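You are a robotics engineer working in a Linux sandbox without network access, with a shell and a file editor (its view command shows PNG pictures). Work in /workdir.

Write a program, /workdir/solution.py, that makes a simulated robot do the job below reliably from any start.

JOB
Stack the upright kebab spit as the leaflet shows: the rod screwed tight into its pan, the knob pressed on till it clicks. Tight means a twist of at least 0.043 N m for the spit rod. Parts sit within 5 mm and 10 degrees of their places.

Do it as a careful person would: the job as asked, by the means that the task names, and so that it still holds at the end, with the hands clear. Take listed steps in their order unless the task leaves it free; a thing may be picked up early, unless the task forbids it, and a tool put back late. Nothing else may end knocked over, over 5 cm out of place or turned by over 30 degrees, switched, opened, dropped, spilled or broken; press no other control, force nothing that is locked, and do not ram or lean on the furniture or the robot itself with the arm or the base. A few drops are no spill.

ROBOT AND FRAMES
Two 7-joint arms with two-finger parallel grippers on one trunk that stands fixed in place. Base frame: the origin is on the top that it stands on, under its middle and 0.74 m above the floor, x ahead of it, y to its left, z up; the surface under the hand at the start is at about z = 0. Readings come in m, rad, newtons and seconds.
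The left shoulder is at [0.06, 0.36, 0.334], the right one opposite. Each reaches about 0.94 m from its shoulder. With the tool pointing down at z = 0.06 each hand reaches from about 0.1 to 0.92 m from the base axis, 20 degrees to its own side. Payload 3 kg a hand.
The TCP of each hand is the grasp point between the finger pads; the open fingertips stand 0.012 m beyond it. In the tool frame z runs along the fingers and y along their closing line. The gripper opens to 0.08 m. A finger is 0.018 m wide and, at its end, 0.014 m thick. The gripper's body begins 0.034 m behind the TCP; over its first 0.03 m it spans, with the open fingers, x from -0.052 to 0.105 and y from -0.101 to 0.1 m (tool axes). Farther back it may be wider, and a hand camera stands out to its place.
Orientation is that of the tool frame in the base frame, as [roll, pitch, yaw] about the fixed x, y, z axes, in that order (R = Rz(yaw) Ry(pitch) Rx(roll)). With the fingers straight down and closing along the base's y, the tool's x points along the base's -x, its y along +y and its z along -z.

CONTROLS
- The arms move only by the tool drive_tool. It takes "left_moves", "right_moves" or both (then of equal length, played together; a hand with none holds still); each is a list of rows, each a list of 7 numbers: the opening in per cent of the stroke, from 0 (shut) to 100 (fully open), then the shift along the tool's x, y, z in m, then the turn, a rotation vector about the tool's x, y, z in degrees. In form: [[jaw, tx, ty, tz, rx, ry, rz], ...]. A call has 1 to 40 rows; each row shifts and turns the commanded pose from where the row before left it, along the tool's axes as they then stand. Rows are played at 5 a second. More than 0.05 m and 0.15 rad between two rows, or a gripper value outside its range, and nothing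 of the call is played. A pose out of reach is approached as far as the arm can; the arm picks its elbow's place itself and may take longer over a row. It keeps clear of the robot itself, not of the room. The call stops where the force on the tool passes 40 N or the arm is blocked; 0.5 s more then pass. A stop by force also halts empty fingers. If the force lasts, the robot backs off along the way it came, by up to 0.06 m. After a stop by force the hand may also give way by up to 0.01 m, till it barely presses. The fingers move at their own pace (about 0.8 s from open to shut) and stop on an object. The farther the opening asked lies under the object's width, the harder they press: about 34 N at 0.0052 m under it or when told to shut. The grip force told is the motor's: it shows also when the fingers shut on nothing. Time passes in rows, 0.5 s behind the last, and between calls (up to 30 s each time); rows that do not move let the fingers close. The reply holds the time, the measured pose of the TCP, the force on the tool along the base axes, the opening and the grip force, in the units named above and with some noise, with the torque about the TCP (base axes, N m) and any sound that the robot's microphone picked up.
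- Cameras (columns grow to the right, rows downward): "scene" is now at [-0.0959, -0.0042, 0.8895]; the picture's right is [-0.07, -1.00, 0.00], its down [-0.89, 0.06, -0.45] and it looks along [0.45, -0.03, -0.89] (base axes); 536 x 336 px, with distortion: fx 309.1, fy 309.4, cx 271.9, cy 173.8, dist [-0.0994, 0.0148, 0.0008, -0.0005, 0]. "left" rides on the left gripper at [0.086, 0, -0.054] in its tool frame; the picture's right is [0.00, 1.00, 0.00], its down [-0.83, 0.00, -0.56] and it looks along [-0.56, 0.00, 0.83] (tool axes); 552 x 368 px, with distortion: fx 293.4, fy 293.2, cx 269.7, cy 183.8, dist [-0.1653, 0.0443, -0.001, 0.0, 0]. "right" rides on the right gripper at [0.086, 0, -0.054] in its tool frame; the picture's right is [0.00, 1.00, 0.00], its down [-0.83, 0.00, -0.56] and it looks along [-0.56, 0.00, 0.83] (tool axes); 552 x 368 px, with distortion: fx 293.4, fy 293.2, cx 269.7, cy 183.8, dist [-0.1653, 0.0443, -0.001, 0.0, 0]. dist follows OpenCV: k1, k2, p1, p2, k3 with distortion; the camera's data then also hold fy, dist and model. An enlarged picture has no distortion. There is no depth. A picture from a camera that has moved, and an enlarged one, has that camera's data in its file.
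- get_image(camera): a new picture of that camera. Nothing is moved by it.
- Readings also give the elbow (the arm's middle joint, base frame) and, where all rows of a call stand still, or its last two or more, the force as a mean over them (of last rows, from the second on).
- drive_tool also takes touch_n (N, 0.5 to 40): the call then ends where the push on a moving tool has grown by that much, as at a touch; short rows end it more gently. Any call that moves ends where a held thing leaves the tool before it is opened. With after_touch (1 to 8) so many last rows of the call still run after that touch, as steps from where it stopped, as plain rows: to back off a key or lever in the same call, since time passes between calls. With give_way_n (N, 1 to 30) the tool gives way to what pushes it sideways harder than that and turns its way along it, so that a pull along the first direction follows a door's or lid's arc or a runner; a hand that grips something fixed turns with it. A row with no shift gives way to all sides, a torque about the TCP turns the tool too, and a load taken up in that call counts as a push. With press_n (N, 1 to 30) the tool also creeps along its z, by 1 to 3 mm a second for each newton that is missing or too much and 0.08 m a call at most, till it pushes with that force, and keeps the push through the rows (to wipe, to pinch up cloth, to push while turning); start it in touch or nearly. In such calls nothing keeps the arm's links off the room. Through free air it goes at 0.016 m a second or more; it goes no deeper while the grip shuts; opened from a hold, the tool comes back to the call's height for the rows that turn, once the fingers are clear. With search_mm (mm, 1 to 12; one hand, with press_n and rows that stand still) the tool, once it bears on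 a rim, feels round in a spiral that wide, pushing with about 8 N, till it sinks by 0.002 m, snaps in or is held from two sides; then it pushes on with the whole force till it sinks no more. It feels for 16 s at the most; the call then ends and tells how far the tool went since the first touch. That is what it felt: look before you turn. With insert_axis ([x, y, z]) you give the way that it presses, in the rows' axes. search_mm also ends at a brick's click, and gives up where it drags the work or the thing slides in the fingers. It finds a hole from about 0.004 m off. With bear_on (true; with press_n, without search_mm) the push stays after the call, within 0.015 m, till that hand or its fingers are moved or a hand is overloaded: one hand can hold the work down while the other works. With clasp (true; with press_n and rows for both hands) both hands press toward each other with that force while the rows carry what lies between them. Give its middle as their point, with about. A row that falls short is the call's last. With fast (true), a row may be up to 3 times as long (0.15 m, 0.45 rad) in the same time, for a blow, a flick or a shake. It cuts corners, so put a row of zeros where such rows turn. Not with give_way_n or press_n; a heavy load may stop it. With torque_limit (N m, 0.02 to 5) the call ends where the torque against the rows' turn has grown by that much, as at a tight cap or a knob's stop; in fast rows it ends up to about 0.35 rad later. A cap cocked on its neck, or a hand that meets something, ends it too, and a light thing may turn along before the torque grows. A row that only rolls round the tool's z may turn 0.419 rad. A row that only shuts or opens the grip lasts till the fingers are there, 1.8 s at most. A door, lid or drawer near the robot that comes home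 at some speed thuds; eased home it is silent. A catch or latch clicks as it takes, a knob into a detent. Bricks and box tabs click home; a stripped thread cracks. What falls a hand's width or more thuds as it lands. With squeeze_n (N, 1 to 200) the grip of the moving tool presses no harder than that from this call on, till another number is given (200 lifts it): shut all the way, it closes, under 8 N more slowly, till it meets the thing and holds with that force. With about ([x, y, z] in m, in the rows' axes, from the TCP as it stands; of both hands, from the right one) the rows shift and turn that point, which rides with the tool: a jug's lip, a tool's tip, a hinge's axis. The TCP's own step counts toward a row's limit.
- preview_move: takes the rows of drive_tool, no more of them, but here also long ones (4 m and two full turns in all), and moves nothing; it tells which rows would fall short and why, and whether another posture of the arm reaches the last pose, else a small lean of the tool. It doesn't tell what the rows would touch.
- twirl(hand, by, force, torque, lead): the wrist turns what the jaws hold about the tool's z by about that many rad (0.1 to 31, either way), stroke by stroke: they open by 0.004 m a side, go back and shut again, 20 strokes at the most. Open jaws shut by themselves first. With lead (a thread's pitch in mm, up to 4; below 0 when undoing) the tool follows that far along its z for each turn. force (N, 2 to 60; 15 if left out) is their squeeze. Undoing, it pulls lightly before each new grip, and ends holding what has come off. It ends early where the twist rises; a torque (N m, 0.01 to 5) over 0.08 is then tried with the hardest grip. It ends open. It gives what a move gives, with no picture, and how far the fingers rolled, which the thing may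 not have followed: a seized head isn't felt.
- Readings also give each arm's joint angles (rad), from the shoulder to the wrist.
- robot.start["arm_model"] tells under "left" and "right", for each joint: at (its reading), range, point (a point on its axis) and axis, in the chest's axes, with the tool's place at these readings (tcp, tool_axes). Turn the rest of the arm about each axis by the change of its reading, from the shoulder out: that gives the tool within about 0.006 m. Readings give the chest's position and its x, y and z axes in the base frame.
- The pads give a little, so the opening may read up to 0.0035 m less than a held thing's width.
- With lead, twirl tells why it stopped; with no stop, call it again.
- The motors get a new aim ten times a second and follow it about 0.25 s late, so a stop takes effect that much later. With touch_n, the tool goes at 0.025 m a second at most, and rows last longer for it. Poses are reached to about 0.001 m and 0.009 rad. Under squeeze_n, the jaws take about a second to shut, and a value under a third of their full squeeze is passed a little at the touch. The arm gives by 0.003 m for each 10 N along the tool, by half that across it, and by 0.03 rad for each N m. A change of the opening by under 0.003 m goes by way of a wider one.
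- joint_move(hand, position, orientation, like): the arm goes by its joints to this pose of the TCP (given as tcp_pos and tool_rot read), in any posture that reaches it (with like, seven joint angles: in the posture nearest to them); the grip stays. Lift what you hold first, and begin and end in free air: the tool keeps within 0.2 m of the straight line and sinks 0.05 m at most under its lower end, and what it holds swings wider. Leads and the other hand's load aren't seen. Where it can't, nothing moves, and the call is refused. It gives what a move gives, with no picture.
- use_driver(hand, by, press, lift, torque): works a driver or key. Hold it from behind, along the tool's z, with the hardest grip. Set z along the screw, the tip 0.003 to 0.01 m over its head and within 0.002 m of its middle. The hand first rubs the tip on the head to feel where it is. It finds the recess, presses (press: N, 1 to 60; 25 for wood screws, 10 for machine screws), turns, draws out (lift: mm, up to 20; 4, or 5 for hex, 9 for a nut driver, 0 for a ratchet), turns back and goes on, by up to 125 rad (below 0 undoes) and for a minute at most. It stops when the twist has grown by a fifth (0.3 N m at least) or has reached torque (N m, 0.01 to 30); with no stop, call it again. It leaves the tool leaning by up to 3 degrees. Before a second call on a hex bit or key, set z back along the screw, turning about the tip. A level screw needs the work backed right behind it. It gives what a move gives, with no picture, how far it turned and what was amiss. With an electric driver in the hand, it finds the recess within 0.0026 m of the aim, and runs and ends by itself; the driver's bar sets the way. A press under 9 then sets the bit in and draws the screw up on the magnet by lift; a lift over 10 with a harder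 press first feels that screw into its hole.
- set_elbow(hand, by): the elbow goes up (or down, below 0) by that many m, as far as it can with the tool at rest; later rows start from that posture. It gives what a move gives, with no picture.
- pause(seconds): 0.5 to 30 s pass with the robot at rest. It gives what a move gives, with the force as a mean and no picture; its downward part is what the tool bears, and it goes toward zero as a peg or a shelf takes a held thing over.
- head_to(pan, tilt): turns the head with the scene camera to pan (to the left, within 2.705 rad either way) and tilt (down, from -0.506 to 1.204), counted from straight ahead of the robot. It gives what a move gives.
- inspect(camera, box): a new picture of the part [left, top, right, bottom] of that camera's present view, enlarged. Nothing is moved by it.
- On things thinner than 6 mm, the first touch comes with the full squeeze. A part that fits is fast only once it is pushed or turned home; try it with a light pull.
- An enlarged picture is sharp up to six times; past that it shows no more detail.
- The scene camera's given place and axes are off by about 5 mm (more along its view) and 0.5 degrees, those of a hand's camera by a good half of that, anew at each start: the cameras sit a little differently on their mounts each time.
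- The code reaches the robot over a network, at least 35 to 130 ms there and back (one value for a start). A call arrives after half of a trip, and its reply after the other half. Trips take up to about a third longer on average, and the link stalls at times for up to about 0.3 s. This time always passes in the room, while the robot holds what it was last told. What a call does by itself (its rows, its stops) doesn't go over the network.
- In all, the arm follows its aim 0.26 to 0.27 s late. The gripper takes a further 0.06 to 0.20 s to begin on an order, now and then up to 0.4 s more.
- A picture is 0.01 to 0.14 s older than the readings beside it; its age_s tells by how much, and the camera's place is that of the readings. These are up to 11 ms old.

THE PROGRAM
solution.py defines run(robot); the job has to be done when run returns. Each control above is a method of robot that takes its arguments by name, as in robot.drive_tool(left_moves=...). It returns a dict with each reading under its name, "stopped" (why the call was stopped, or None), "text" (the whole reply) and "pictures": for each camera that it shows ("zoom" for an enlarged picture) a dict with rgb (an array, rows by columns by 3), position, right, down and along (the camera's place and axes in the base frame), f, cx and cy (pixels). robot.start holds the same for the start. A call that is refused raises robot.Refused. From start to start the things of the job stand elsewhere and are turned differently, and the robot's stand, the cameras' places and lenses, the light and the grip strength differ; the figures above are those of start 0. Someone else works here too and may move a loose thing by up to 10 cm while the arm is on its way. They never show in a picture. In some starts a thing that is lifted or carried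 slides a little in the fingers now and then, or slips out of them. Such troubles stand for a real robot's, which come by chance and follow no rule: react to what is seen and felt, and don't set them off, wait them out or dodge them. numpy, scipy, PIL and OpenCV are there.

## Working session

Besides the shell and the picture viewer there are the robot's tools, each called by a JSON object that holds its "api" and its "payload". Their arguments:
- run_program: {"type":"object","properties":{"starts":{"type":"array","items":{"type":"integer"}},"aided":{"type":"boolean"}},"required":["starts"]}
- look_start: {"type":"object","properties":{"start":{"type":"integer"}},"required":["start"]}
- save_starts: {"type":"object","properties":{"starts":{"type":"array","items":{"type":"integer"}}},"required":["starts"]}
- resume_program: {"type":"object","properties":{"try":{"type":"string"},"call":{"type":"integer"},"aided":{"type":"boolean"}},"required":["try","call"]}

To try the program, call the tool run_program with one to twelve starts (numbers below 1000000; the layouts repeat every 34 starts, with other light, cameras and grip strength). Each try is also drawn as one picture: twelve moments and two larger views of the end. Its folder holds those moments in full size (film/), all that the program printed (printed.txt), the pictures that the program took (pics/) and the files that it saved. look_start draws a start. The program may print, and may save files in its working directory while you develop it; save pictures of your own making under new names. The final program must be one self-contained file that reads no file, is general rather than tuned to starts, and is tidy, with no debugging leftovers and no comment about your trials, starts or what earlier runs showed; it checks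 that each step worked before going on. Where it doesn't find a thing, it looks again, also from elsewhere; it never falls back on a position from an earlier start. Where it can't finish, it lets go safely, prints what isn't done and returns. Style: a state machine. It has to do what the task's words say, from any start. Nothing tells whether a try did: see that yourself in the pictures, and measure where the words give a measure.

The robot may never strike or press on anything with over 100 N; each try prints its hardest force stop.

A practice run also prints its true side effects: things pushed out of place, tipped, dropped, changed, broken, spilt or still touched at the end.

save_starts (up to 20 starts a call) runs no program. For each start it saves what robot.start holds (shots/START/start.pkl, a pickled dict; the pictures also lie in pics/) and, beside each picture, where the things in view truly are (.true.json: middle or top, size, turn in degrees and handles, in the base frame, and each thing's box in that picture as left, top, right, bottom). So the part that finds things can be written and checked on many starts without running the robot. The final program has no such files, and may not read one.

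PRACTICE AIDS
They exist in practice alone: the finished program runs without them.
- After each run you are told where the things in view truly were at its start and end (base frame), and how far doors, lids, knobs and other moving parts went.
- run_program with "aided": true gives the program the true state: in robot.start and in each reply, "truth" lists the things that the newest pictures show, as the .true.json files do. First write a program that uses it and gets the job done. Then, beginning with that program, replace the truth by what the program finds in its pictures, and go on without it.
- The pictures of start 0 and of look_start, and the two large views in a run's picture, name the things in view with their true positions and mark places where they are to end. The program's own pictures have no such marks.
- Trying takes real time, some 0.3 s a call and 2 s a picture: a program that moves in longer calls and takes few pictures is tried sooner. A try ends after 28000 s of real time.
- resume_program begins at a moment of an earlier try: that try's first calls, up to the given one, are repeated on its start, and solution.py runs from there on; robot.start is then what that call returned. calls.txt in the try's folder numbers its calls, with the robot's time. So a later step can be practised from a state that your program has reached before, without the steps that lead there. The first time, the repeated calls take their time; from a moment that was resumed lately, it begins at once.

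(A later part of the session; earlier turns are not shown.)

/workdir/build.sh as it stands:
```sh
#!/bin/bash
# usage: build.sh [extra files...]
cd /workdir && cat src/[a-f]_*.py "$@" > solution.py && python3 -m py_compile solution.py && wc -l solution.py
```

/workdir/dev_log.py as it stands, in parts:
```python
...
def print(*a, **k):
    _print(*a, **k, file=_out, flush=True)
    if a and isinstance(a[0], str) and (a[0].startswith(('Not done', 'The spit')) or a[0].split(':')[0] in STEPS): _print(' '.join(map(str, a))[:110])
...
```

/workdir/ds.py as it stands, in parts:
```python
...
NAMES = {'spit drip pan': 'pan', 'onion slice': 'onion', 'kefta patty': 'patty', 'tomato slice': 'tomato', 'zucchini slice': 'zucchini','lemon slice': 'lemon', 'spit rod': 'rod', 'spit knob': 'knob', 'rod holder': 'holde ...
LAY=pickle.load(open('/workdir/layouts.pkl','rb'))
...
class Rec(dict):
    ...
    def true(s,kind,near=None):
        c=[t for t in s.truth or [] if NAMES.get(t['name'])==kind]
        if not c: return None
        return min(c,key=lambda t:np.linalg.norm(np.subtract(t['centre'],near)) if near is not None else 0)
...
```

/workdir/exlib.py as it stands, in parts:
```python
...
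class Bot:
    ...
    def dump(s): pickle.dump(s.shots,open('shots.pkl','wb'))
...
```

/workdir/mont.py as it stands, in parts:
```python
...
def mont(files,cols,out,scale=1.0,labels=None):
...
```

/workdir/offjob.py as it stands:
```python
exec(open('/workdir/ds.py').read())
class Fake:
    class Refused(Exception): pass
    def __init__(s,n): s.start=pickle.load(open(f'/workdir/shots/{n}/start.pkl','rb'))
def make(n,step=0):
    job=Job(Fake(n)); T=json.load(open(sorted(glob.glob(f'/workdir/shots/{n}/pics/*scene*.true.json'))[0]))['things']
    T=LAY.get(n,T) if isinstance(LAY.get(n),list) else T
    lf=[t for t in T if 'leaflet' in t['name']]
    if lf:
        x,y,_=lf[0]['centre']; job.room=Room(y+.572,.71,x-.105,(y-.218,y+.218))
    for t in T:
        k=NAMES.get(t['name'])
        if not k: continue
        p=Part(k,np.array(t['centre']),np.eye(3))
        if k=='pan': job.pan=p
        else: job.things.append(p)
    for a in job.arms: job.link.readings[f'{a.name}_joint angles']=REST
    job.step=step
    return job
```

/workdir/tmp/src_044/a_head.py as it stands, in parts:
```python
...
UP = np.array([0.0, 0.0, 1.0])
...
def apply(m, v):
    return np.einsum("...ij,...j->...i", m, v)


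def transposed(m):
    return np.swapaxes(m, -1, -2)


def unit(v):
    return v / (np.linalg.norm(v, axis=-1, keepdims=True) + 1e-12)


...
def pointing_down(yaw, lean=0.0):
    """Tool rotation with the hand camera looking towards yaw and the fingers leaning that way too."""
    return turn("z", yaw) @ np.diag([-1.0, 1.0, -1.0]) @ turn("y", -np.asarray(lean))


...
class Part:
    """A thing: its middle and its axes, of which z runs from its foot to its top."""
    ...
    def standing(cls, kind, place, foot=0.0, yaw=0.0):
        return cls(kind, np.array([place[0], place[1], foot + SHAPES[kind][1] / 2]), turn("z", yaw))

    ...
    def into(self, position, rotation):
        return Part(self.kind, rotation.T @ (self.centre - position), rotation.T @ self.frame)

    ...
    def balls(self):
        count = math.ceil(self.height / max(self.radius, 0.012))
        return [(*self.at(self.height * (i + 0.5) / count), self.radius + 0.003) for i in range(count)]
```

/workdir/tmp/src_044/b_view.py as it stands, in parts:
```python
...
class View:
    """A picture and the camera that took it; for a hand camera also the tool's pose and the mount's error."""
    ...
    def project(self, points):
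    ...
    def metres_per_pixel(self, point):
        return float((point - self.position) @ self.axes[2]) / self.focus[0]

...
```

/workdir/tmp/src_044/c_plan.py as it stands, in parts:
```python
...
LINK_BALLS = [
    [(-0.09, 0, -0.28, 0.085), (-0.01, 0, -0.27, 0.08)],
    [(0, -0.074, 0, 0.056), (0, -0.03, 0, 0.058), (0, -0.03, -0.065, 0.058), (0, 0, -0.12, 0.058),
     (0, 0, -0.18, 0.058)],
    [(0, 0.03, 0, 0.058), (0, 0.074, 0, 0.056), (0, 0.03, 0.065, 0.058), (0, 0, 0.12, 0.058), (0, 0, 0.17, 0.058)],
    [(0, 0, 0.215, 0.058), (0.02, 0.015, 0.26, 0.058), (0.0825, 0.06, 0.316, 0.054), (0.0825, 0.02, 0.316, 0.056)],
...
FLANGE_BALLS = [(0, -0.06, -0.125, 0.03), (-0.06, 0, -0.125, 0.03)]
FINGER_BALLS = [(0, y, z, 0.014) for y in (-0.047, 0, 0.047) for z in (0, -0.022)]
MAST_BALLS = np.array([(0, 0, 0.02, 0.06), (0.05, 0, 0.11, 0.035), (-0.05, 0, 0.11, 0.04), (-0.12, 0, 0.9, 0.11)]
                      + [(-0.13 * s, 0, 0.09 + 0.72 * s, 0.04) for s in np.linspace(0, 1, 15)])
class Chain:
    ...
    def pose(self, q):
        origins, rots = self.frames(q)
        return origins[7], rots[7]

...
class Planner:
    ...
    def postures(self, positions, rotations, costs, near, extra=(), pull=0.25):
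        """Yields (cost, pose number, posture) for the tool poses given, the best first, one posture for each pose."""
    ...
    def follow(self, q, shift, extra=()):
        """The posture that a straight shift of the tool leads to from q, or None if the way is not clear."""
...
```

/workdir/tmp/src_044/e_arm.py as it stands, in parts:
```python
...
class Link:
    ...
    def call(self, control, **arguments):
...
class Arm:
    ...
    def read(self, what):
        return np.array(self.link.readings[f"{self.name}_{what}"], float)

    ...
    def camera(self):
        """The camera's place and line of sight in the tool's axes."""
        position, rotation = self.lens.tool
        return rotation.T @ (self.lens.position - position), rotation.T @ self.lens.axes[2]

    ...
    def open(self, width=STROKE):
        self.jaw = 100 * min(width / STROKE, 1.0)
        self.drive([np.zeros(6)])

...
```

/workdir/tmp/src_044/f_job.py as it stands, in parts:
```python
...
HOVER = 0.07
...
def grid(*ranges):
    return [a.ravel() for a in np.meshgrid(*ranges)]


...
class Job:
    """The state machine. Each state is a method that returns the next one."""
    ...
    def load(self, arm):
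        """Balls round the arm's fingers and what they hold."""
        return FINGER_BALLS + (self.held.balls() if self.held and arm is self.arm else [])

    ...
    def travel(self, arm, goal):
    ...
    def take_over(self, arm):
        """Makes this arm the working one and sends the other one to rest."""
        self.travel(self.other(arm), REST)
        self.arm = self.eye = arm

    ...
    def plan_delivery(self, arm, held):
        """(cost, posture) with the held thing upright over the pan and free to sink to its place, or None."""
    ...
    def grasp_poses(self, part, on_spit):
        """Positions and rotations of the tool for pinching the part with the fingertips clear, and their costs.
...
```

```bash
cd /workdir && cat mont.py; python3 mont.py tmp/m29.png 3 0.9 runs/045_start29/pics/{282_left,284_left,290_right,261_zoom,265_zoom,298_zoom}.png; ls runs/045_start27/pics | grep png | sed -n 66,125p | tr '\n' ' '
```

```text
import sys,cv2,numpy as np
def mont(files,cols,out,scale=1.0,labels=None):
    ims=[cv2.imread(f) if isinstance(f,str) else f for f in files]
    ims=[cv2.resize(i,None,fx=scale,fy=scale,interpolation=cv2.INTER_CUBIC if scale>1 else cv2.INTER_AREA) if scale!=1 else i.copy() for i in ims]
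    h=max(i.shape[0] for i in ims);w=max(i.shape[1] for i in ims)
    rows=(len(ims)+cols-1)//cols
    M=np.zeros((rows*h,cols*w,3),np.uint8)
    for k,i in enumerate(ims):
        if labels: cv2.putText(i,str(labels[k]),(4,16),0,0.55,(0,255,255),2)
        M[k//cols*h:k//cols*h+i.shape[0],k%cols*w:k%cols*w+i.shape[1]]=i
    cv2.imwrite(out,M)
if __name__=='__main__':
    fs=sys.argv[4:]
    mont(fs,int(sys.argv[2]),sys.argv[1],float(sys.argv[3]),[f.split('/')[-1][:-4] for f in fs])
314_zoom.png 315_zoom.png 321_left.png 323_left.png 325_left.png 327_left.png 332_right.png 335_right.png 337_right.png 343_zoom.png 346_zoom.png 352_scene.png 353_zoom.png 354_zoom.png 355_zoom.png 356_zoom.png 357_zoom.png 358_zoom.png 361_left.png 363_left.png 365_left.png 368_left.png 374_right.png 376_right.png 379_right.png 385_zoom.png 389_zoom.png 395_scene.png 396_zoom.png 397_zoom.png 398_zoom.png 399_zoom.png 400_zoom.png 401_zoom.png 404_left.png 406_left.png 409_left.png 411_left.png 416_right.png 420_right.png 422_right.png 428_zoom.png 432_zoom.png 437_zoom.png 449_zoom.png 450_zoom.png 465_zoom.png 469_zoom.png 470_zoom.png 476_zoom.png 478_zoom.png 481_zoom.png 488_zoom.png 489_zoom.png 494_zoom.png 500_zoom.png 501_zoom.png 503_zoom.png 505_zoom.png 508_zoom.png 
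```

View /workdir/tmp/m29.png

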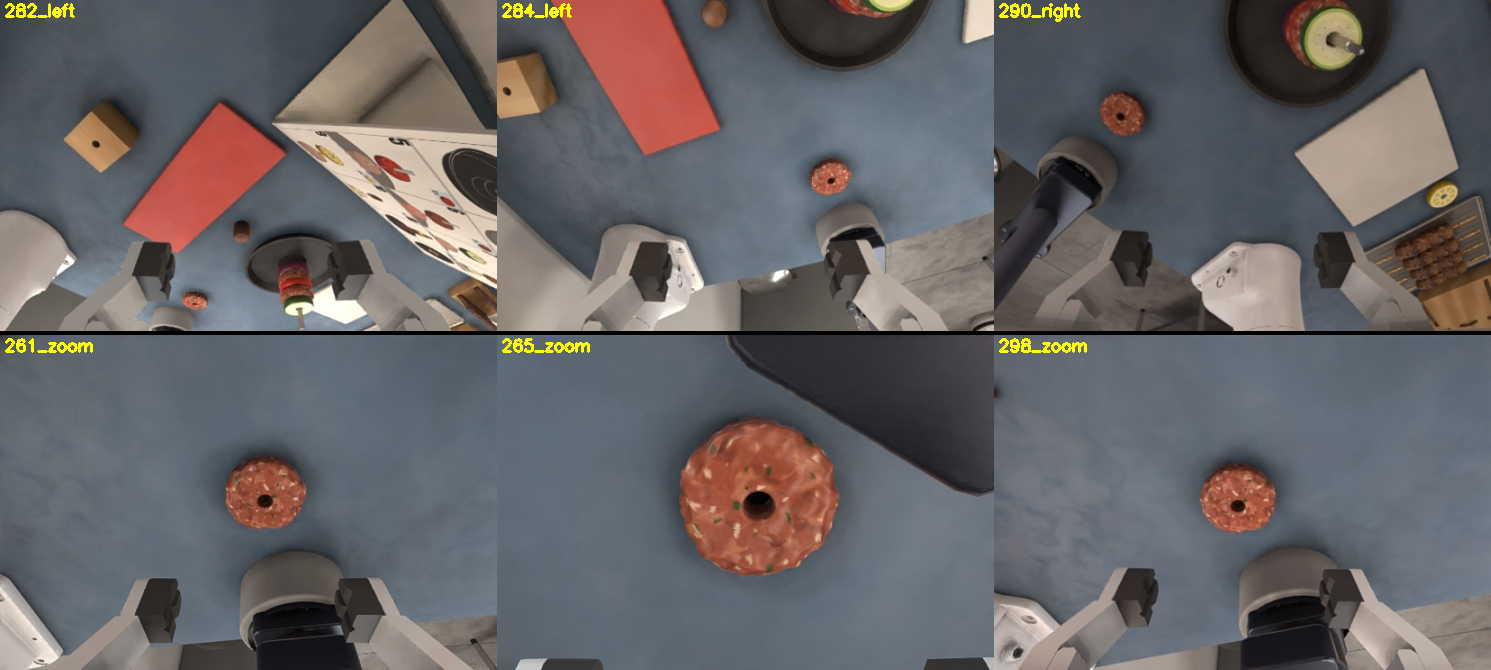

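```bash
cd /workdir && cat > t62.py <<'EOF'
exec(open('offjob.py').read())
def pic(run,name):
    d=f'/workdir/runs/{run}/pics/{name}'; j=json.load(open(d+'.json'))
    return j, cv2.imread(d+'.png')[...,::-1]
j,im=pic('045_start27','343_zoom'); print(j)
for n in (343,346,385,389,428,432,437):
    j,im=pic('045_start27',f'{n}_zoom')
    p={k:(np.array(v) if isinstance(v,list) else v) for k,v in j.items()}
    ray=p['along']+p['right']*(im.shape[1]/2-p['cx'])/p['f']+p['down']*(im.shape[0]/2-p['cy'])/p['f']
    print(n,p['position'],p['position']+ray*(0.009-p['position'][2])/ray[2])
rows=[]
for n in range(32):
    T=json.load(open(sorted(glob.glob(f'/workdir/shots/{n}/pics/*scene*.true.json'))[0]))['things']
    T=LAY.get(n,T) if isinstance(LAY.get(n),list) else T
    for t in T:
        k=NAMES.get(t['name'])
        if k: x,y,_=t['centre']; rows.append((n,k,x,y,math.hypot(x,y),min(math.hypot(x-.06,y-.36),math.hypot(x-.06,y+.36))))
print(len(rows))
for r in sorted(rows,key=lambda r:r[4])[:10]: print('mast',r[0],r[1],np.array(r[2:]))
for r in sorted(rows,key=lambda r:r[5])[:10]: print('col',r[0],r[1],np.array(r[2:]))
EOF
python3 t62.py; python3 mont.py tmp/m27.png 4 0.7 runs/045_start27/pics/{321_left,343_zoom,346_zoom,385_zoom,389_zoom,428_zoom,432_zoom,437_zoom}.png
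```

```text
{'position': [0.1869, 0.5398, 0.1925], 'right': [-0.1709, 0.9853, -0.0018], 'down': [0.9823, 0.1705, 0.0777], 'along': [0.0769, 0.0114, -0.997], 'f': 283.4, 'cx': 276.1, 'cy': 187.4, 'age_s': 0.044}
343 [0.1869 0.5398 0.1925] [0.2002 0.5417 0.009 ]
346 [0.2858 0.6455 0.1304] [0.1948 0.538  0.009 ]
385 [0.1863 0.5392 0.1926] [0.2006 0.5423 0.009 ]
389 [0.2163 0.4408 0.1614] [0.1984 0.5429 0.009 ]
428 [0.1855 0.5379 0.1924] [0.1983 0.538  0.009 ]
432 [0.2143 0.4418 0.1617] [0.1968 0.5432 0.009 ]
437 [0.1648 0.5143 0.1616] [0.198  0.5394 0.009 ]
350
mast 29 patty [0.117  0.011  0.1175 0.3536]
mast 30 knob [ 0.119  -0.008   0.1193  0.3569]
mast 12 onion [ 0.133  -0.008   0.1332  0.3595]
mast 24 tomato [ 0.126  -0.064   0.1413  0.3033]
mast 12 patty [0.102  0.102  0.1442 0.2614]
mast 18 tomato [ 0.093  -0.112   0.1456  0.2502]
mast 30 zucchini [ 0.06   -0.136   0.1486  0.224 ]
mast 15 lemon [ 0.127  -0.088   0.1545  0.2801]
mast 5 patty [0.142  0.062  0.1549 0.3091]
mast 27 tomato [ 0.157  -0.005   0.1571  0.368 ]
col 24 lemon [ 0.108  -0.237   0.2604  0.132 ]
col 31 lemon [ 0.193  -0.333   0.3849  0.1357]
col 7 zucchini [ 0.196  -0.337   0.3899  0.1379]
col 17 lemon [ 0.18   -0.29    0.3413  0.1389]
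col 21 onion [ 0.197  -0.388   0.4351  0.1398]
col 25 onion [ 0.196  -0.317   0.3727  0.1426]
col 5 onion [ 0.034  -0.218   0.2206  0.1444]
col 26 patty [0.172  0.244  0.2985 0.1612]
col 13 tomato [ 0.147  -0.224   0.2679  0.1614]
col 21 patty [0.111  0.204  0.2322 0.1641]
```

View /workdir/tmp/m27.png

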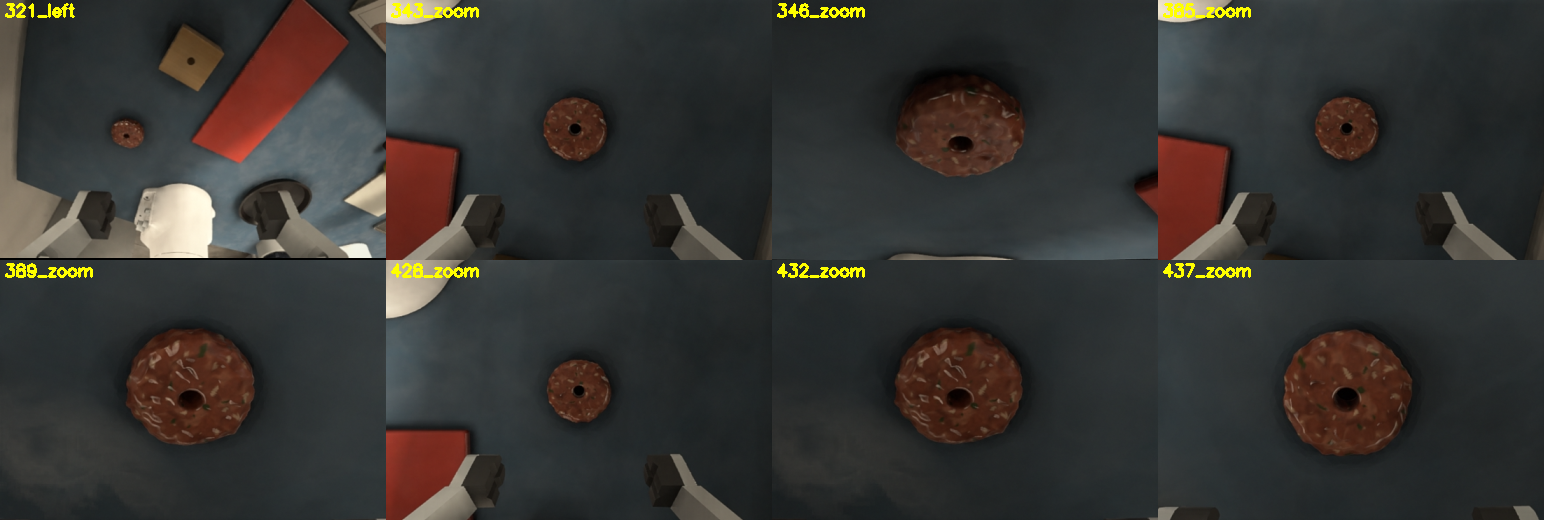

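```bash
cd /workdir && cat > t63.py <<'EOF'
exec(open('offjob.py').read())
job=make(27,6); job.things=[t for t in job.things if t.kind in('holder','lemon','knob')]
print(vars(job.room))
part=Part.standing('patty',(.198,.540))
for arm in job.arms:
    positions, rotations, costs, grips = job.grasp_poses(part, False)
    planner = job.planner(arm, without=part, other_rests=True)
    L=list(planner.postures(positions, rotations, costs, arm.posture, pull=0.1))
    print(arm.name,len(L))
    D={}
    for i,(cost,k,q) in enumerate(L):
        if grips[k] not in D: D[grips[k]]=job.plan_delivery(arm, part.into(positions[k], rotations[k]))
        f=[planner.follow(q,w*HOVER) is not None for w in (-rotations[k,:,2],UP)]
        if i<25 or (D[grips[k]] and any(f)): print(i,round(cost,1),np.degrees(grips[k][0]).round(),grips[k][1],bool(D[grips[k]]),f)
        if i>200: break
    print({(round(math.degrees(k[0])),float(k[1])):bool(v) for k,v in D.items()})
EOF
time python3 t63.py 2>&1 | cut -c1-900 | head -90
```

```text
{'side_wall': 0.719, 'back_wall': 0.71, 'leaflet_front': 0.518, 'leaflet_sides': (-0.07100000000000001, 0.365)}
left 903
0 2.9 0.0 0.0 False [False, False]
1 2.9 0.0 0.0 False [False, False]
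2 2.9 0.0 0.0 False [False, False]
3 2.9 0.0 0.0 False [False, False]
4 3.0 0.0 0.0 False [False, False]
5 3.0 0.0 0.0 False [False, False]
6 3.0 0.0 0.0 False [False, False]
7 3.0 0.0 0.0 False [False, False]
8 3.0 0.0 0.0 False [False, False]
9 3.0 0.0 0.0 False [False, False]
10 3.0 0.0 0.0 False [False, False]
11 3.0 0.0 0.0 False [False, False]
12 3.0 0.0 0.0 False [False, False]
13 3.1 0.0 0.0 False [False, False]
14 3.1 0.0 0.0 False [False, False]
15 3.1 0.0 0.0 False [False, False]
16 3.2 0.0 0.0 False [True, True]
17 3.2 0.0 0.0 False [False, False]
18 3.3 0.0 0.0 False [False, False]
19 3.3 0.0 0.0 False [False, False]
20 3.4 0.0 0.0 False [True, True]
21 3.5 0.0 0.0 False [False, False]
22 3.5 0.0 0.0 False [False, False]
23 3.6 -9.0 0.0 False [True, True]
24 3.6 0.0 0.0 False [False, False]
106 4.7 -18.0 0.0 True [True, True]
139 4.8 -18.0 0.0 True [True, False]
143 4.9 -18.0 0.0 True [True, False]
146 5.6 -18.0 0.0 True [True, True]
200 5.3 -27.0 0.0 True [True, True]
{(0, 0.0): False, (-9, 0.0): False, (9, 0.0): False, (0, 0.4): False, (0, -0.4): False, (-18, 0.0): True, (-9, -0.4): False, (-9, 0.4): False, (9, -0.4): False, (9, 0.4): False, (-27, 0.0): True}
right 0
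{}
real	0m13.783s
user	0m12.764s
sys	0m0.933s
```

```bash
cd /workdir && cat dev_col.py | head -60; cat > t64.py <<'EOF'
exec(open('offjob.py').read())
job=make(29,6); job.things=[t for t in job.things if t.kind in('holder','lemon','knob')]
part=Part.standing('patty',(.117,.011))
positions, rotations, costs, grips = job.grasp_poses(part, False)
hand=np.array(LINK_BALLS[7]+FLANGE_BALLS)
C=positions[:,None]+hand[:,:3]@transposed(rotations)
G=np.linalg.norm(C[:,:,None]-MAST_BALLS[:,:3],axis=-1)-hand[:,3,None]-MAST_BALLS[:,3]
T=(C[...,2]-hand[:,3]).min(1)
g=G.reshape(len(G),-1)
best={}
for k in range(len(g)):
    key=(round(math.degrees(grips[k][0])),float(grips[k][1]))
    if T[k]>.02 and g[k].min()>best.get(key,(-1,))[0]:
        i,j=np.unravel_index(g[k].argmin(),G.shape[1:]); best[key]=(g[k].min(),hand[i],MAST_BALLS[j],T[k],round(math.degrees(math.atan2(-rotations[k,1,0],-rotations[k,0,0]))))
for k in sorted(best): 
    if best[k][0]>-.005: print(k,round(best[k][0],4),best[k][1],best[k][2],round(best[k][3],3),best[k][4])
EOF
python3 t64.py
```

```text
def _col(self):
    for arm, az in ((self.arms[0], 25), (self.arms[1], -20)):
        self.take_over(arm); out = np.array([math.cos(math.radians(az)), math.sin(math.radians(az)), 0]); axis = np.array([.06, -.36, 0])
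        for lean, dyaw in ((18, 0), (0, 0), (-27, 0), (0, 90)):
            rot = pointing_down(np.radians([az + 180 + dyaw + 180 * (lean < 0)]), np.radians([lean])); r0 = .26 if lean < 0 or dyaw else .2
            pos = axis + r0 * out + UP * .1
            q = next((q for _, _, q in self.planner(arm).postures(pos[None], rot, np.zeros(1), arm.posture, FINGER_BALLS)), None)
            if q is None: print(arm.name, lean, dyaw, 'no posture'); continue
            try: self.travel(arm, q)
            except Retry as e: print(e); continue
            R = arm.pose[1]; rows = [[100, *map(float, R.T @ (-.08 * UP)), 0, 0, 0]] + [[100, *map(float, R.T @ (-.005 * out)), 0, 0, 0]] * 34
            t = self.link.robot.preview_move(**{f'{arm.name}_moves': rows})['text']
            print(arm.name, lean, dyaw, 'r0', r0, [l[:330] for l in t.split('\n') if not l.startswith(('left_', 'right_', 'chest', 'head', 'clock', 'truth'))][:3])
    return None
Job.choose = _col
(-38, -0.4) 0.0081 [ 0.088  0.    -0.064  0.025] [0.05  0.    0.11  0.035] 0.025 -70
(-38, 0.0) 0.0046 [ 0.088  0.    -0.064  0.025] [0.05  0.    0.11  0.035] 0.025 -60
(-38, 0.4) 0.0053 [ 0.088  0.    -0.064  0.025] [0.05  0.    0.11  0.035] 0.025 -60
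(-38, 0.7) 0.0063 [ 0.088  0.    -0.064  0.025] [0.05  0.    0.11  0.035] 0.025 -60
(-38, 1.0) 0.0021 [ 0.    -0.078 -0.058  0.025] [0.   0.   0.02 0.06] 0.025 -60
(-27, -0.4) 0.0057 [ 0.088  0.    -0.064  0.025] [0.05  0.    0.11  0.035] 0.037 -60
(-27, 0.0) 0.0034 [ 0.    -0.078 -0.088  0.031] [0.05  0.    0.11  0.035] 0.037 -60
(-27, 0.4) 0.0028 [ 0.088  0.    -0.064  0.025] [0.05  0.    0.11  0.035] 0.037 70
(-27, 0.7) 0.0029 [ 0.    -0.04  -0.088  0.031] [0.05  0.    0.11  0.035] 0.037 -50
(-27, 1.0) -0.002 [ 0.    -0.04  -0.088  0.031] [0.05  0.    0.11  0.035] 0.037 -50
(-18, -0.4) 0.0035 [ 0.088  0.    -0.064  0.025] [0.05  0.    0.11  0.035] 0.045 70
(-18, 0.0) 0.0008 [ 0.    -0.04  -0.088  0.031] [0.05  0.    0.11  0.035] 0.045 -50
(-18, 0.4) -0.0022 [ 0.055  0.    -0.09   0.022] [0.05  0.    0.11  0.035] 0.045 60
(-18, 0.7) -0.004 [ 0.055  0.    -0.09   0.022] [0.05  0.    0.11  0.035] 0.045 -40
(-9, -0.4) -0.0034 [ 0.055  0.    -0.09   0.022] [0.05  0.    0.11  0.035] 0.048 60
(0, 1.0) -0.0045 [-0.06   0.    -0.125  0.03 ] [0.05  0.    0.11  0.035] 0.048 -120
(9, 0.4) 0.0002 [-0.06   0.    -0.125  0.03 ] [0.05  0.    0.11  0.035] 0.04 140
(9, 0.7) 0.0019 [-0.06   0.    -0.125  0.03 ] [0.05  0.    0.11  0.035] 0.04 -120
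(9, 1.0) 0.0035 [ 0.     0.04  -0.088  0.031] [0.05  0.    0.11  0.035] 0.04 130
(18, -0.4) 0.003 [-0.06   0.    -0.125  0.03 ] [0.05  0.    0.11  0.035] 0.025 -130
(18, 0.0) 0.0078 [-0.06   0.    -0.125  0.03 ] [0.05  0.    0.11  0.035] 0.025 140
(18, 0.4) 0.0109 [-0.06   0.    -0.125  0.03 ] [0.05  0.    0.11  0.035] 0.025 -120
(18, 0.7) 0.0133 [-0.06   0.    -0.125  0.03 ] [0.05  0.    0.11  0.035] 0.025 -120
(18, 1.0) 0.0161 [-0.06   0.    -0.125  0.03 ] [0.05  0.    0.11  0.035] 0.025 -170
```

```bash
cd /workdir && cat > dev_mast.py <<'EOF'

def _mast(self):
    right, left = self.arms[1], self.arms[0]
    say = lambda *a: _print(*a)
    self.take_over(right)
    for yaw, lean in ((180, 18), (180, 0), (-130, 18), (140, 18), (-65, -38), (0, -27)):
        rot = pointing_down(np.radians([yaw]), np.radians([lean])); out = np.array([1., 0, 0])
        pos = np.array([.2 if lean >= 0 else .23, 0, .06])
        q = next((q for _, _, q in self.planner(right).postures(pos[None], rot, np.zeros(1), right.posture, FINGER_BALLS)), None)
        if q is None: say(yaw, lean, 'no posture'); continue
        try: self.travel(right, q)
        except Retry as e: say(e); continue
        R = right.pose[1]; rows = [[100, *map(float, R.T @ (-.045 * UP)), 0, 0, 0]] + [[100, *map(float, R.T @ (-.004 * out)), 0, 0, 0]] * 39
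        t = self.link.robot.preview_move(right_moves=rows)['text']
        say(yaw, lean, 'x0', pos[0], [l[:400] for l in t.split('\n') if not l.startswith(('left_', 'right_', 'chest', 'head', 'clock', 'truth'))][:3])
    # side views of the mast and of the right hand beside it
    rot = pointing_down(np.radians([180]), np.radians([18])); pos = np.array([.17, 0, .05])
    q = next(q for _, _, q in self.planner(right).postures(pos[None], rot, np.zeros(1), right.posture, FINGER_BALLS))
    self.travel(right, q)
    shots = []
    self.link.call("head_to", pan=0.0, tilt=1.2)
    shots.append((self.link.call("inspect", camera="scene", box=[200, 150, 340, 290])["pictures"]["zoom"], right.posture))
    place, gaze = left.camera()
    for want in (-90, -70, -115, -140):
        yaws, leans, ds = grid(np.radians(want + np.array([0, -5, 5, -10, 10])), np.radians([55, 45, 35, 25]), (.2, .25, .3))
        rots = pointing_down(yaws, leans)
        P = np.array([.1, 0, .12]) - apply(rots, place + ds[:, None] * gaze)
        q = next((q for _, _, q in self.planner(left).postures(P, rots, -4 * leans + 5 * np.abs(yaws - np.radians(want)), left.posture, FINGER_BALLS)), None)
        if q is None: say(want, 'no view'); continue
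        try: self.travel(left, q)
        except Retry as e: say(e); continue
        shots.append((self.link.call("get_image", camera="left")["pictures"]["left"], right.posture))
    pickle.dump(shots, open('shots.pkl', 'wb'))
    return None
Job.choose = _mast
EOF
./build.sh dev_log.py dev_mast.py
```

```text
1729 solution.py
```

{"api": "run_program", "payload": {"starts": [29], "aided": true}}

```text
start 29: the program ran to its end; ended at 87 s after 38 calls; force stops 0; side effects: none; picture: runs/047_start29/film.png
truly, at the start (base frame, m): spit drip pan middle [0.345, -0.051, 0.01], turned -95.0 degrees; onion slice middle [0.309, -0.337, 0.015], turned 174.0 degrees; kefta patty middle [0.117, 0.011, 0.009], turned -5.0 degrees; tomato slice middle [0.295, -0.225, 0.014], turned -103.0 degrees; kefta patty middle [0.166, 0.215, 0.009], turned -136.0 degrees; zucchini slice middle [0.16, -0.162, 0.007], turned -136.0 degrees; kefta patty middle [0.509, 0.315, 0.009], turned -74.0 degrees; lemon slice middle [0.397, -0.403, 0.006], turned -114.0 degrees; spit rod middle [0.382, 0.324, 0.075], turned -104.0 degrees; spit knob middle [0.359, 0.081, 0.015], turned -154.0 degrees; leaflet middle [0.619, -0.04, 0.133], turned -90.0 degrees; rod holder middle [0.382, 0.324, 0.02], turned -104.0 degrees; meat board middle [0.37, 0.18, 0.004], turned -90.0 degrees
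truly, at the end (base frame, m): spit drip pan middle [0.345, -0.051, 0.01], turned -95.0 degrees; onion slice middle [0.309, -0.337, 0.015], turned 174.0 degrees; kefta patty middle [0.117, 0.011, 0.009], turned -5.0 degrees; tomato slice middle [0.295, -0.225, 0.014], turned -103.0 degrees; kefta patty middle [0.166, 0.215, 0.009], turned -136.0 degrees; zucchini slice middle [0.16, -0.162, 0.007], turned -136.0 degrees; lemon slice middle [0.397, -0.403, 0.006], turned -114.0 degrees; spit rod middle [0.382, 0.324, 0.075], turned -104.0 degrees; spit knob middle [0.359, 0.081, 0.015], turned -154.0 degrees; meat board middle [0.37, 0.18, 0.004], turned -90.0 degrees; rod holder middle [0.382, 0.324, 0.02], turned -104.0 degrees; vegetable board middle [0.34, -0.27, 0.004], turned -90.0 degrees; leaflet middle [0.619, -0.04, 0.133], turned -90.0 degrees
truly, parts that move: window sash turns from 0 (shut) to 80 (open) degrees: 0 at the start, 0 to 0 on the way, 0 at the end; second left window sash turns from 0 (shut) to 80 (open) degrees: 0 at the start, 0 to 0 on the way, 0 at the end
180 18 x0 0.2 ["right hand would fall short: row 35, 36, 37, 38, 39, 40 (row 35: the arm would meet the robot's body; short by 0.004 m and 0.0 rad; no clear posture reaches the last pose from here; it does with the tool turned by [-0.349, 0.367, 0.122] rad about the base axes)"]
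180 0 x0 0.2 ["right hand would fall short: row 31, 32, 33, 34, 35, 36, 37, 38, 39, 40 (row 31: the arm would meet the robot's body; short by 0.004 m and 0.0 rad; no clear posture reaches the last pose from here)"]
-130 18 x0 0.2 ["right hand would fall short: row 30, 31, 32, 33, 34, 35, 36, 37, 38, 39, 40 (row 30: the arm would meet the robot's body; short by 0.004 m and 0.0 rad; no clear posture reaches the last pose from here)"]
140 18 x0 0.2 ["right hand would fall short: row 33, 34, 35, 36, 37, 38, 39, 40 (row 33: the arm would meet the robot's body; short by 0.004 m and 0.0 rad; no clear posture reaches the last pose from here)"]
-65 -38 x0 0.23 ['right hand would fall short: row 23, 25, 27, 29, 31, 33, 35, 37, 39 (row 23: joint 6 at its end (1 is at the shoulder); short by 0.004 m and 0.0 rad; no clear posture reaches the last pose from here)']
0 -27 x0 0.23 ["right hand would fall short: row 38, 39, 40 (row 38: the arm would meet the robot's body; short by 0.004 m and 0.0 rad; no clear posture reaches the last pose from here; it does with the tool turned by [-0.157, 0.192, 0.087] rad about the base axes)"]
there is no clear path for the left arm
there is no clear path for the left arm
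-115 no view
```

```bash
cd /workdir && cat > t65.py <<'EOF'
exec(open('offjob.py').read())
job=make(29,0)
S=pickle.load(open('runs/047_start29/shots.pkl','rb')); print(len(S))
ims=[]
def circles(im,v,C,R,col,k):
    for c,r in zip(C,R):
        m=v.metres_per_pixel(c)
        if m>1e-4:
            u=v.project(c)*k; cv2.circle(im,(int(u[0]),int(u[1])),int(k*r/m),col,1,cv2.LINE_AA)
for p,q in S:
    v=View(p); k=2 if p['rgb'].shape[1]>400 else 2
    im=cv2.resize(np.ascontiguousarray(p['rgb'][...,::-1]),None,fx=k,fy=k,interpolation=cv2.INTER_CUBIC)
    im=(255*(im/255.)**.6).astype(np.uint8)
    C,R,L=job.arms[1].chain.balls(q)
    circles(im,v,C[L==8],R[L==8],(0,0,255),k); circles(im,v,C[L==7],R[L==7],(0,200,0),k); circles(im,v,MAST_BALLS[:7,:3],MAST_BALLS[:7,3],(0,255,255),k)
    ims.append(im); print(v.position,v.axes[2])
mont(ims,2,'tmp/mast.png',.8)
EOF
python3 t65.py
```

```text
2
[-0.1027 -0.0001  0.8839] [ 0.3638 -0.0001 -0.9315]
[0.3286 0.1934 0.1246] [-0.7655 -0.6434 -0.012 ]
```

View /workdir/tmp/mast.png

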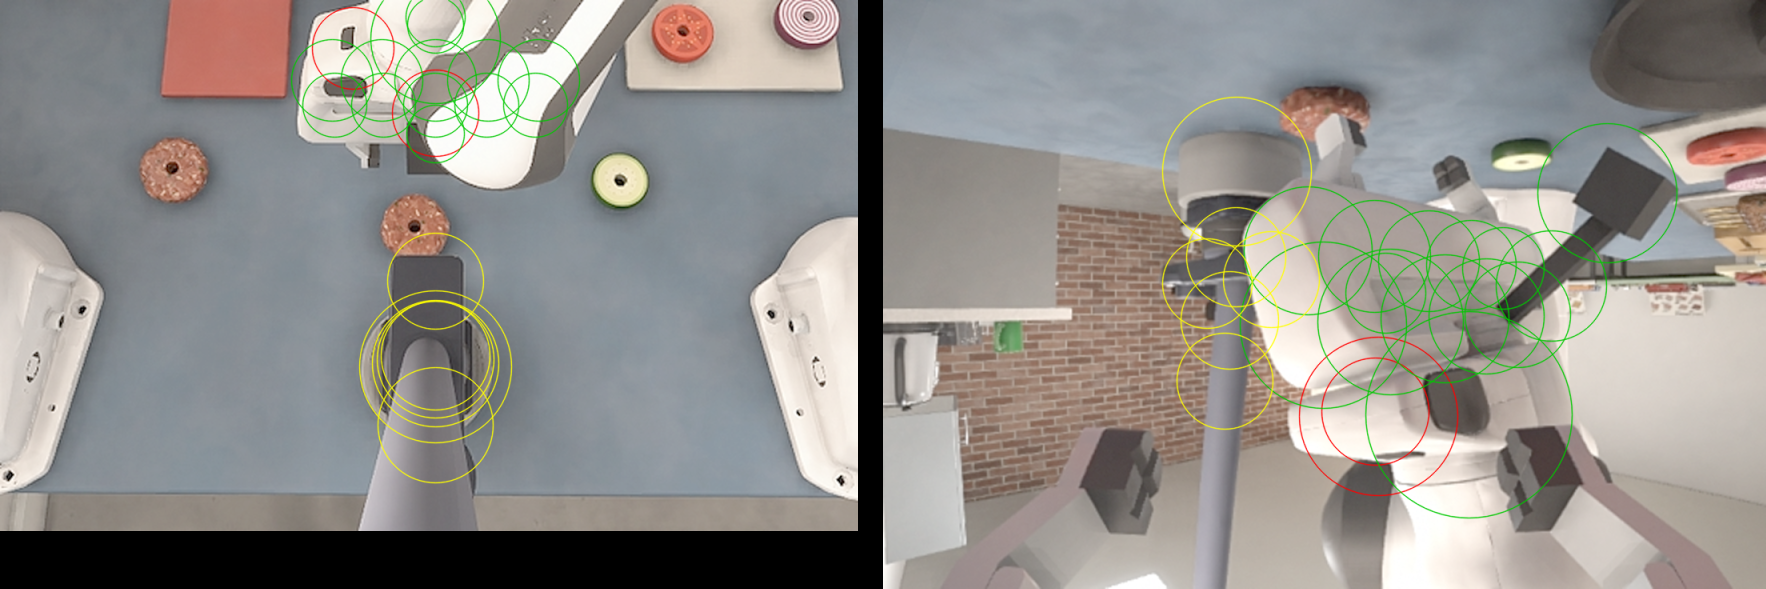

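```bash
cd /workdir && cat > dev_mast.py <<'EOF'

def _mast(self):
    right, left = self.arms[1], self.arms[0]
    say = lambda *a: _print(*a)
    shots = []
    for arm, sign in ((left, 1), (right, -1)):
        self.take_over(arm)
        place, gaze = arm.camera()
        for want in (-115, -140, -95):
            want *= sign
            yaws, leans, ds = grid(np.radians(want + np.array([0, -5, 5, -10, 10])), np.radians([55, 45, 35, 25, 15]), (.14, .17, .2, .25, .3))
            rots = pointing_down(yaws, leans)
            P = np.array([.04, 0, .1]) - apply(rots, place + ds[:, None] * gaze)
            for _, _, q in itertools.islice(self.planner(arm).postures(P, rots, -4 * leans + 5 * np.abs(yaws - np.radians(want)), arm.posture, FINGER_BALLS), 4):
                try: self.travel(arm, q)
                except Retry as e: say(e); continue
                shots.append((self.link.call("get_image", camera=arm.name)["pictures"][arm.name], None, None)); break
        for roll in (1, -1):
            R = []
            for yaw in np.radians(np.arange(0, 360, 15)):
                z = np.array([math.cos(yaw), math.sin(yaw), 0]); y = roll * unit(np.array([-.45, 0, .6])); z = unit(z - y * (z @ y))
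                R.append(np.stack([np.cross(y, z), y, z], 1))
            R = np.array(R); P = np.array([.32, 0, .32]) + R[:, :, 2] * .09
            for _, _, q in itertools.islice(self.planner(arm).postures(P, R, np.zeros(len(R)), arm.posture, FINGER_BALLS), 4):
                try: self.travel(arm, q)
                except Retry as e: say(e); continue
                self.link.call("head_to", pan=0.0, tilt=.93)
                shots.append((self.link.call("inspect", camera="scene", box=[168, 100, 368, 236])["pictures"]["zoom"], arm.name, arm.posture)); break
    pickle.dump(shots, open('shots.pkl', 'wb'))
    return None
Job.choose = _mast
EOF
./build.sh dev_log.py dev_mast.py
```

```text
1725 solution.py
```

{"api": "run_program", "payload": {"starts": [29], "aided": true}}

```text
start 29: the program ran to its end; ended at 120 s after 64 calls; force stops 0; side effects: none; picture: runs/048_start29/film.png
truly, at the start (base frame, m): spit drip pan middle [0.345, -0.051, 0.01], turned -95.0 degrees; onion slice middle [0.309, -0.337, 0.015], turned 174.0 degrees; kefta patty middle [0.117, 0.011, 0.009], turned -5.0 degrees; tomato slice middle [0.295, -0.225, 0.014], turned -103.0 degrees; kefta patty middle [0.166, 0.215, 0.009], turned -136.0 degrees; zucchini slice middle [0.16, -0.162, 0.007], turned -136.0 degrees; kefta patty middle [0.509, 0.315, 0.009], turned -74.0 degrees; lemon slice middle [0.397, -0.403, 0.006], turned -114.0 degrees; spit rod middle [0.382, 0.324, 0.075], turned -104.0 degrees; spit knob middle [0.359, 0.081, 0.015], turned -154.0 degrees; leaflet middle [0.619, -0.04, 0.133], turned -90.0 degrees; rod holder middle [0.382, 0.324, 0.02], turned -104.0 degrees; meat board middle [0.37, 0.18, 0.004], turned -90.0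 degrees
truly, at the end (base frame, m): spit drip pan middle [0.345, -0.051, 0.01], turned -95.0 degrees; onion slice middle [0.309, -0.337, 0.015], turned 174.0 degrees; kefta patty middle [0.117, 0.011, 0.009], turned -5.0 degrees; tomato slice middle [0.295, -0.225, 0.014], turned -103.0 degrees; kefta patty middle [0.166, 0.215, 0.009], turned -136.0 degrees; zucchini slice middle [0.16, -0.162, 0.007], turned -136.0 degrees; kefta patty middle [0.509, 0.315, 0.009], turned -74.0 degrees; lemon slice middle [0.397, -0.403, 0.006], turned -114.0 degrees; spit rod middle [0.382, 0.324, 0.075], turned -104.0 degrees; vegetable board middle [0.34, -0.27, 0.004], turned -90.0 degrees; leaflet middle [0.619, -0.04, 0.133], turned -90.0 degrees; window sash middle [0.217, 0.653, 0.775], turned to 0.0 degrees (shut 0.0, open 80.0); meat board middle [0.37, 0.18, 0.004], turned -90.0 degrees
truly, parts that move: window sash turns from 0 (shut) to 80 (open) degrees: 0 at the start, 0 to 0 on the way, 0 at the end; second left window sash turns from 0 (shut) to 80 (open) degrees: 0 at the start, 0 to 0 on the way, 0 at the end
```

```bash
cd /workdir && cat > t65.py <<'EOF'
exec(open('offjob.py').read())
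job=make(29,0)
S=pickle.load(open(sorted(glob.glob('runs/*_start29/shots.pkl'))[-1],'rb')); print(len(S))
ims=[];hs=[]
def circles(im,v,C,R,col,k):
    for c,r in zip(C,R):
        m=v.metres_per_pixel(c)
        if m>1e-4:
            u=v.project(c)*k; cv2.circle(im,(int(u[0]),int(u[1])),int(k*r/m),col,1,cv2.LINE_AA)
for p,name,q in S:
    v=View(p); k=2
    im=cv2.resize(np.ascontiguousarray(p['rgb'][...,::-1]),None,fx=k,fy=k,interpolation=cv2.INTER_CUBIC)
    im=(255*(im/255.)**.7).astype(np.uint8)
    if name:
        C,R,L=job.arms[name=='right'].chain.balls(q)
        circles(im,v,C[L==8],R[L==8],(0,0,255),k); circles(im,v,C[L==7][:9],R[L==7][:9],(0,200,0),k); hs.append(im)
    else: circles(im,v,MAST_BALLS[:7,:3],MAST_BALLS[:7,3],(0,255,255),k); ims.append(im)
    print(name,v.position,v.axes[2])
mont(ims,2,'tmp/mast.png',.7); mont(hs,2,'tmp/hands.png',.7)
EOF
python3 t65.py
```

```text
10
None [0.1114 0.1564 0.2022] [-0.3599 -0.7817 -0.5093]
None [0.2846 0.1726 0.1053] [-0.8188 -0.5739 -0.0157]
None [0.0688 0.1692 0.2026] [-0.1515 -0.8468 -0.51  ]
left [-0.0841  0.      0.9019] [ 0.5969  0.0003 -0.8023]
left [-0.0841  0.      0.9019] [ 0.5969  0.0003 -0.8023]
None [ 0.1542 -0.1659  0.1027] [-0.5756  0.8176 -0.0109]
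None [ 0.2846 -0.1748  0.1045] [-0.8172  0.576  -0.0172]
None [ 0.068  -0.1706  0.2028] [-0.1479  0.8464 -0.5116]
right [-0.0841  0.      0.9019] [ 0.5969  0.0003 -0.8023]
right [-0.0841  0.      0.9019] [ 0.5969  0.0003 -0.8023]
```

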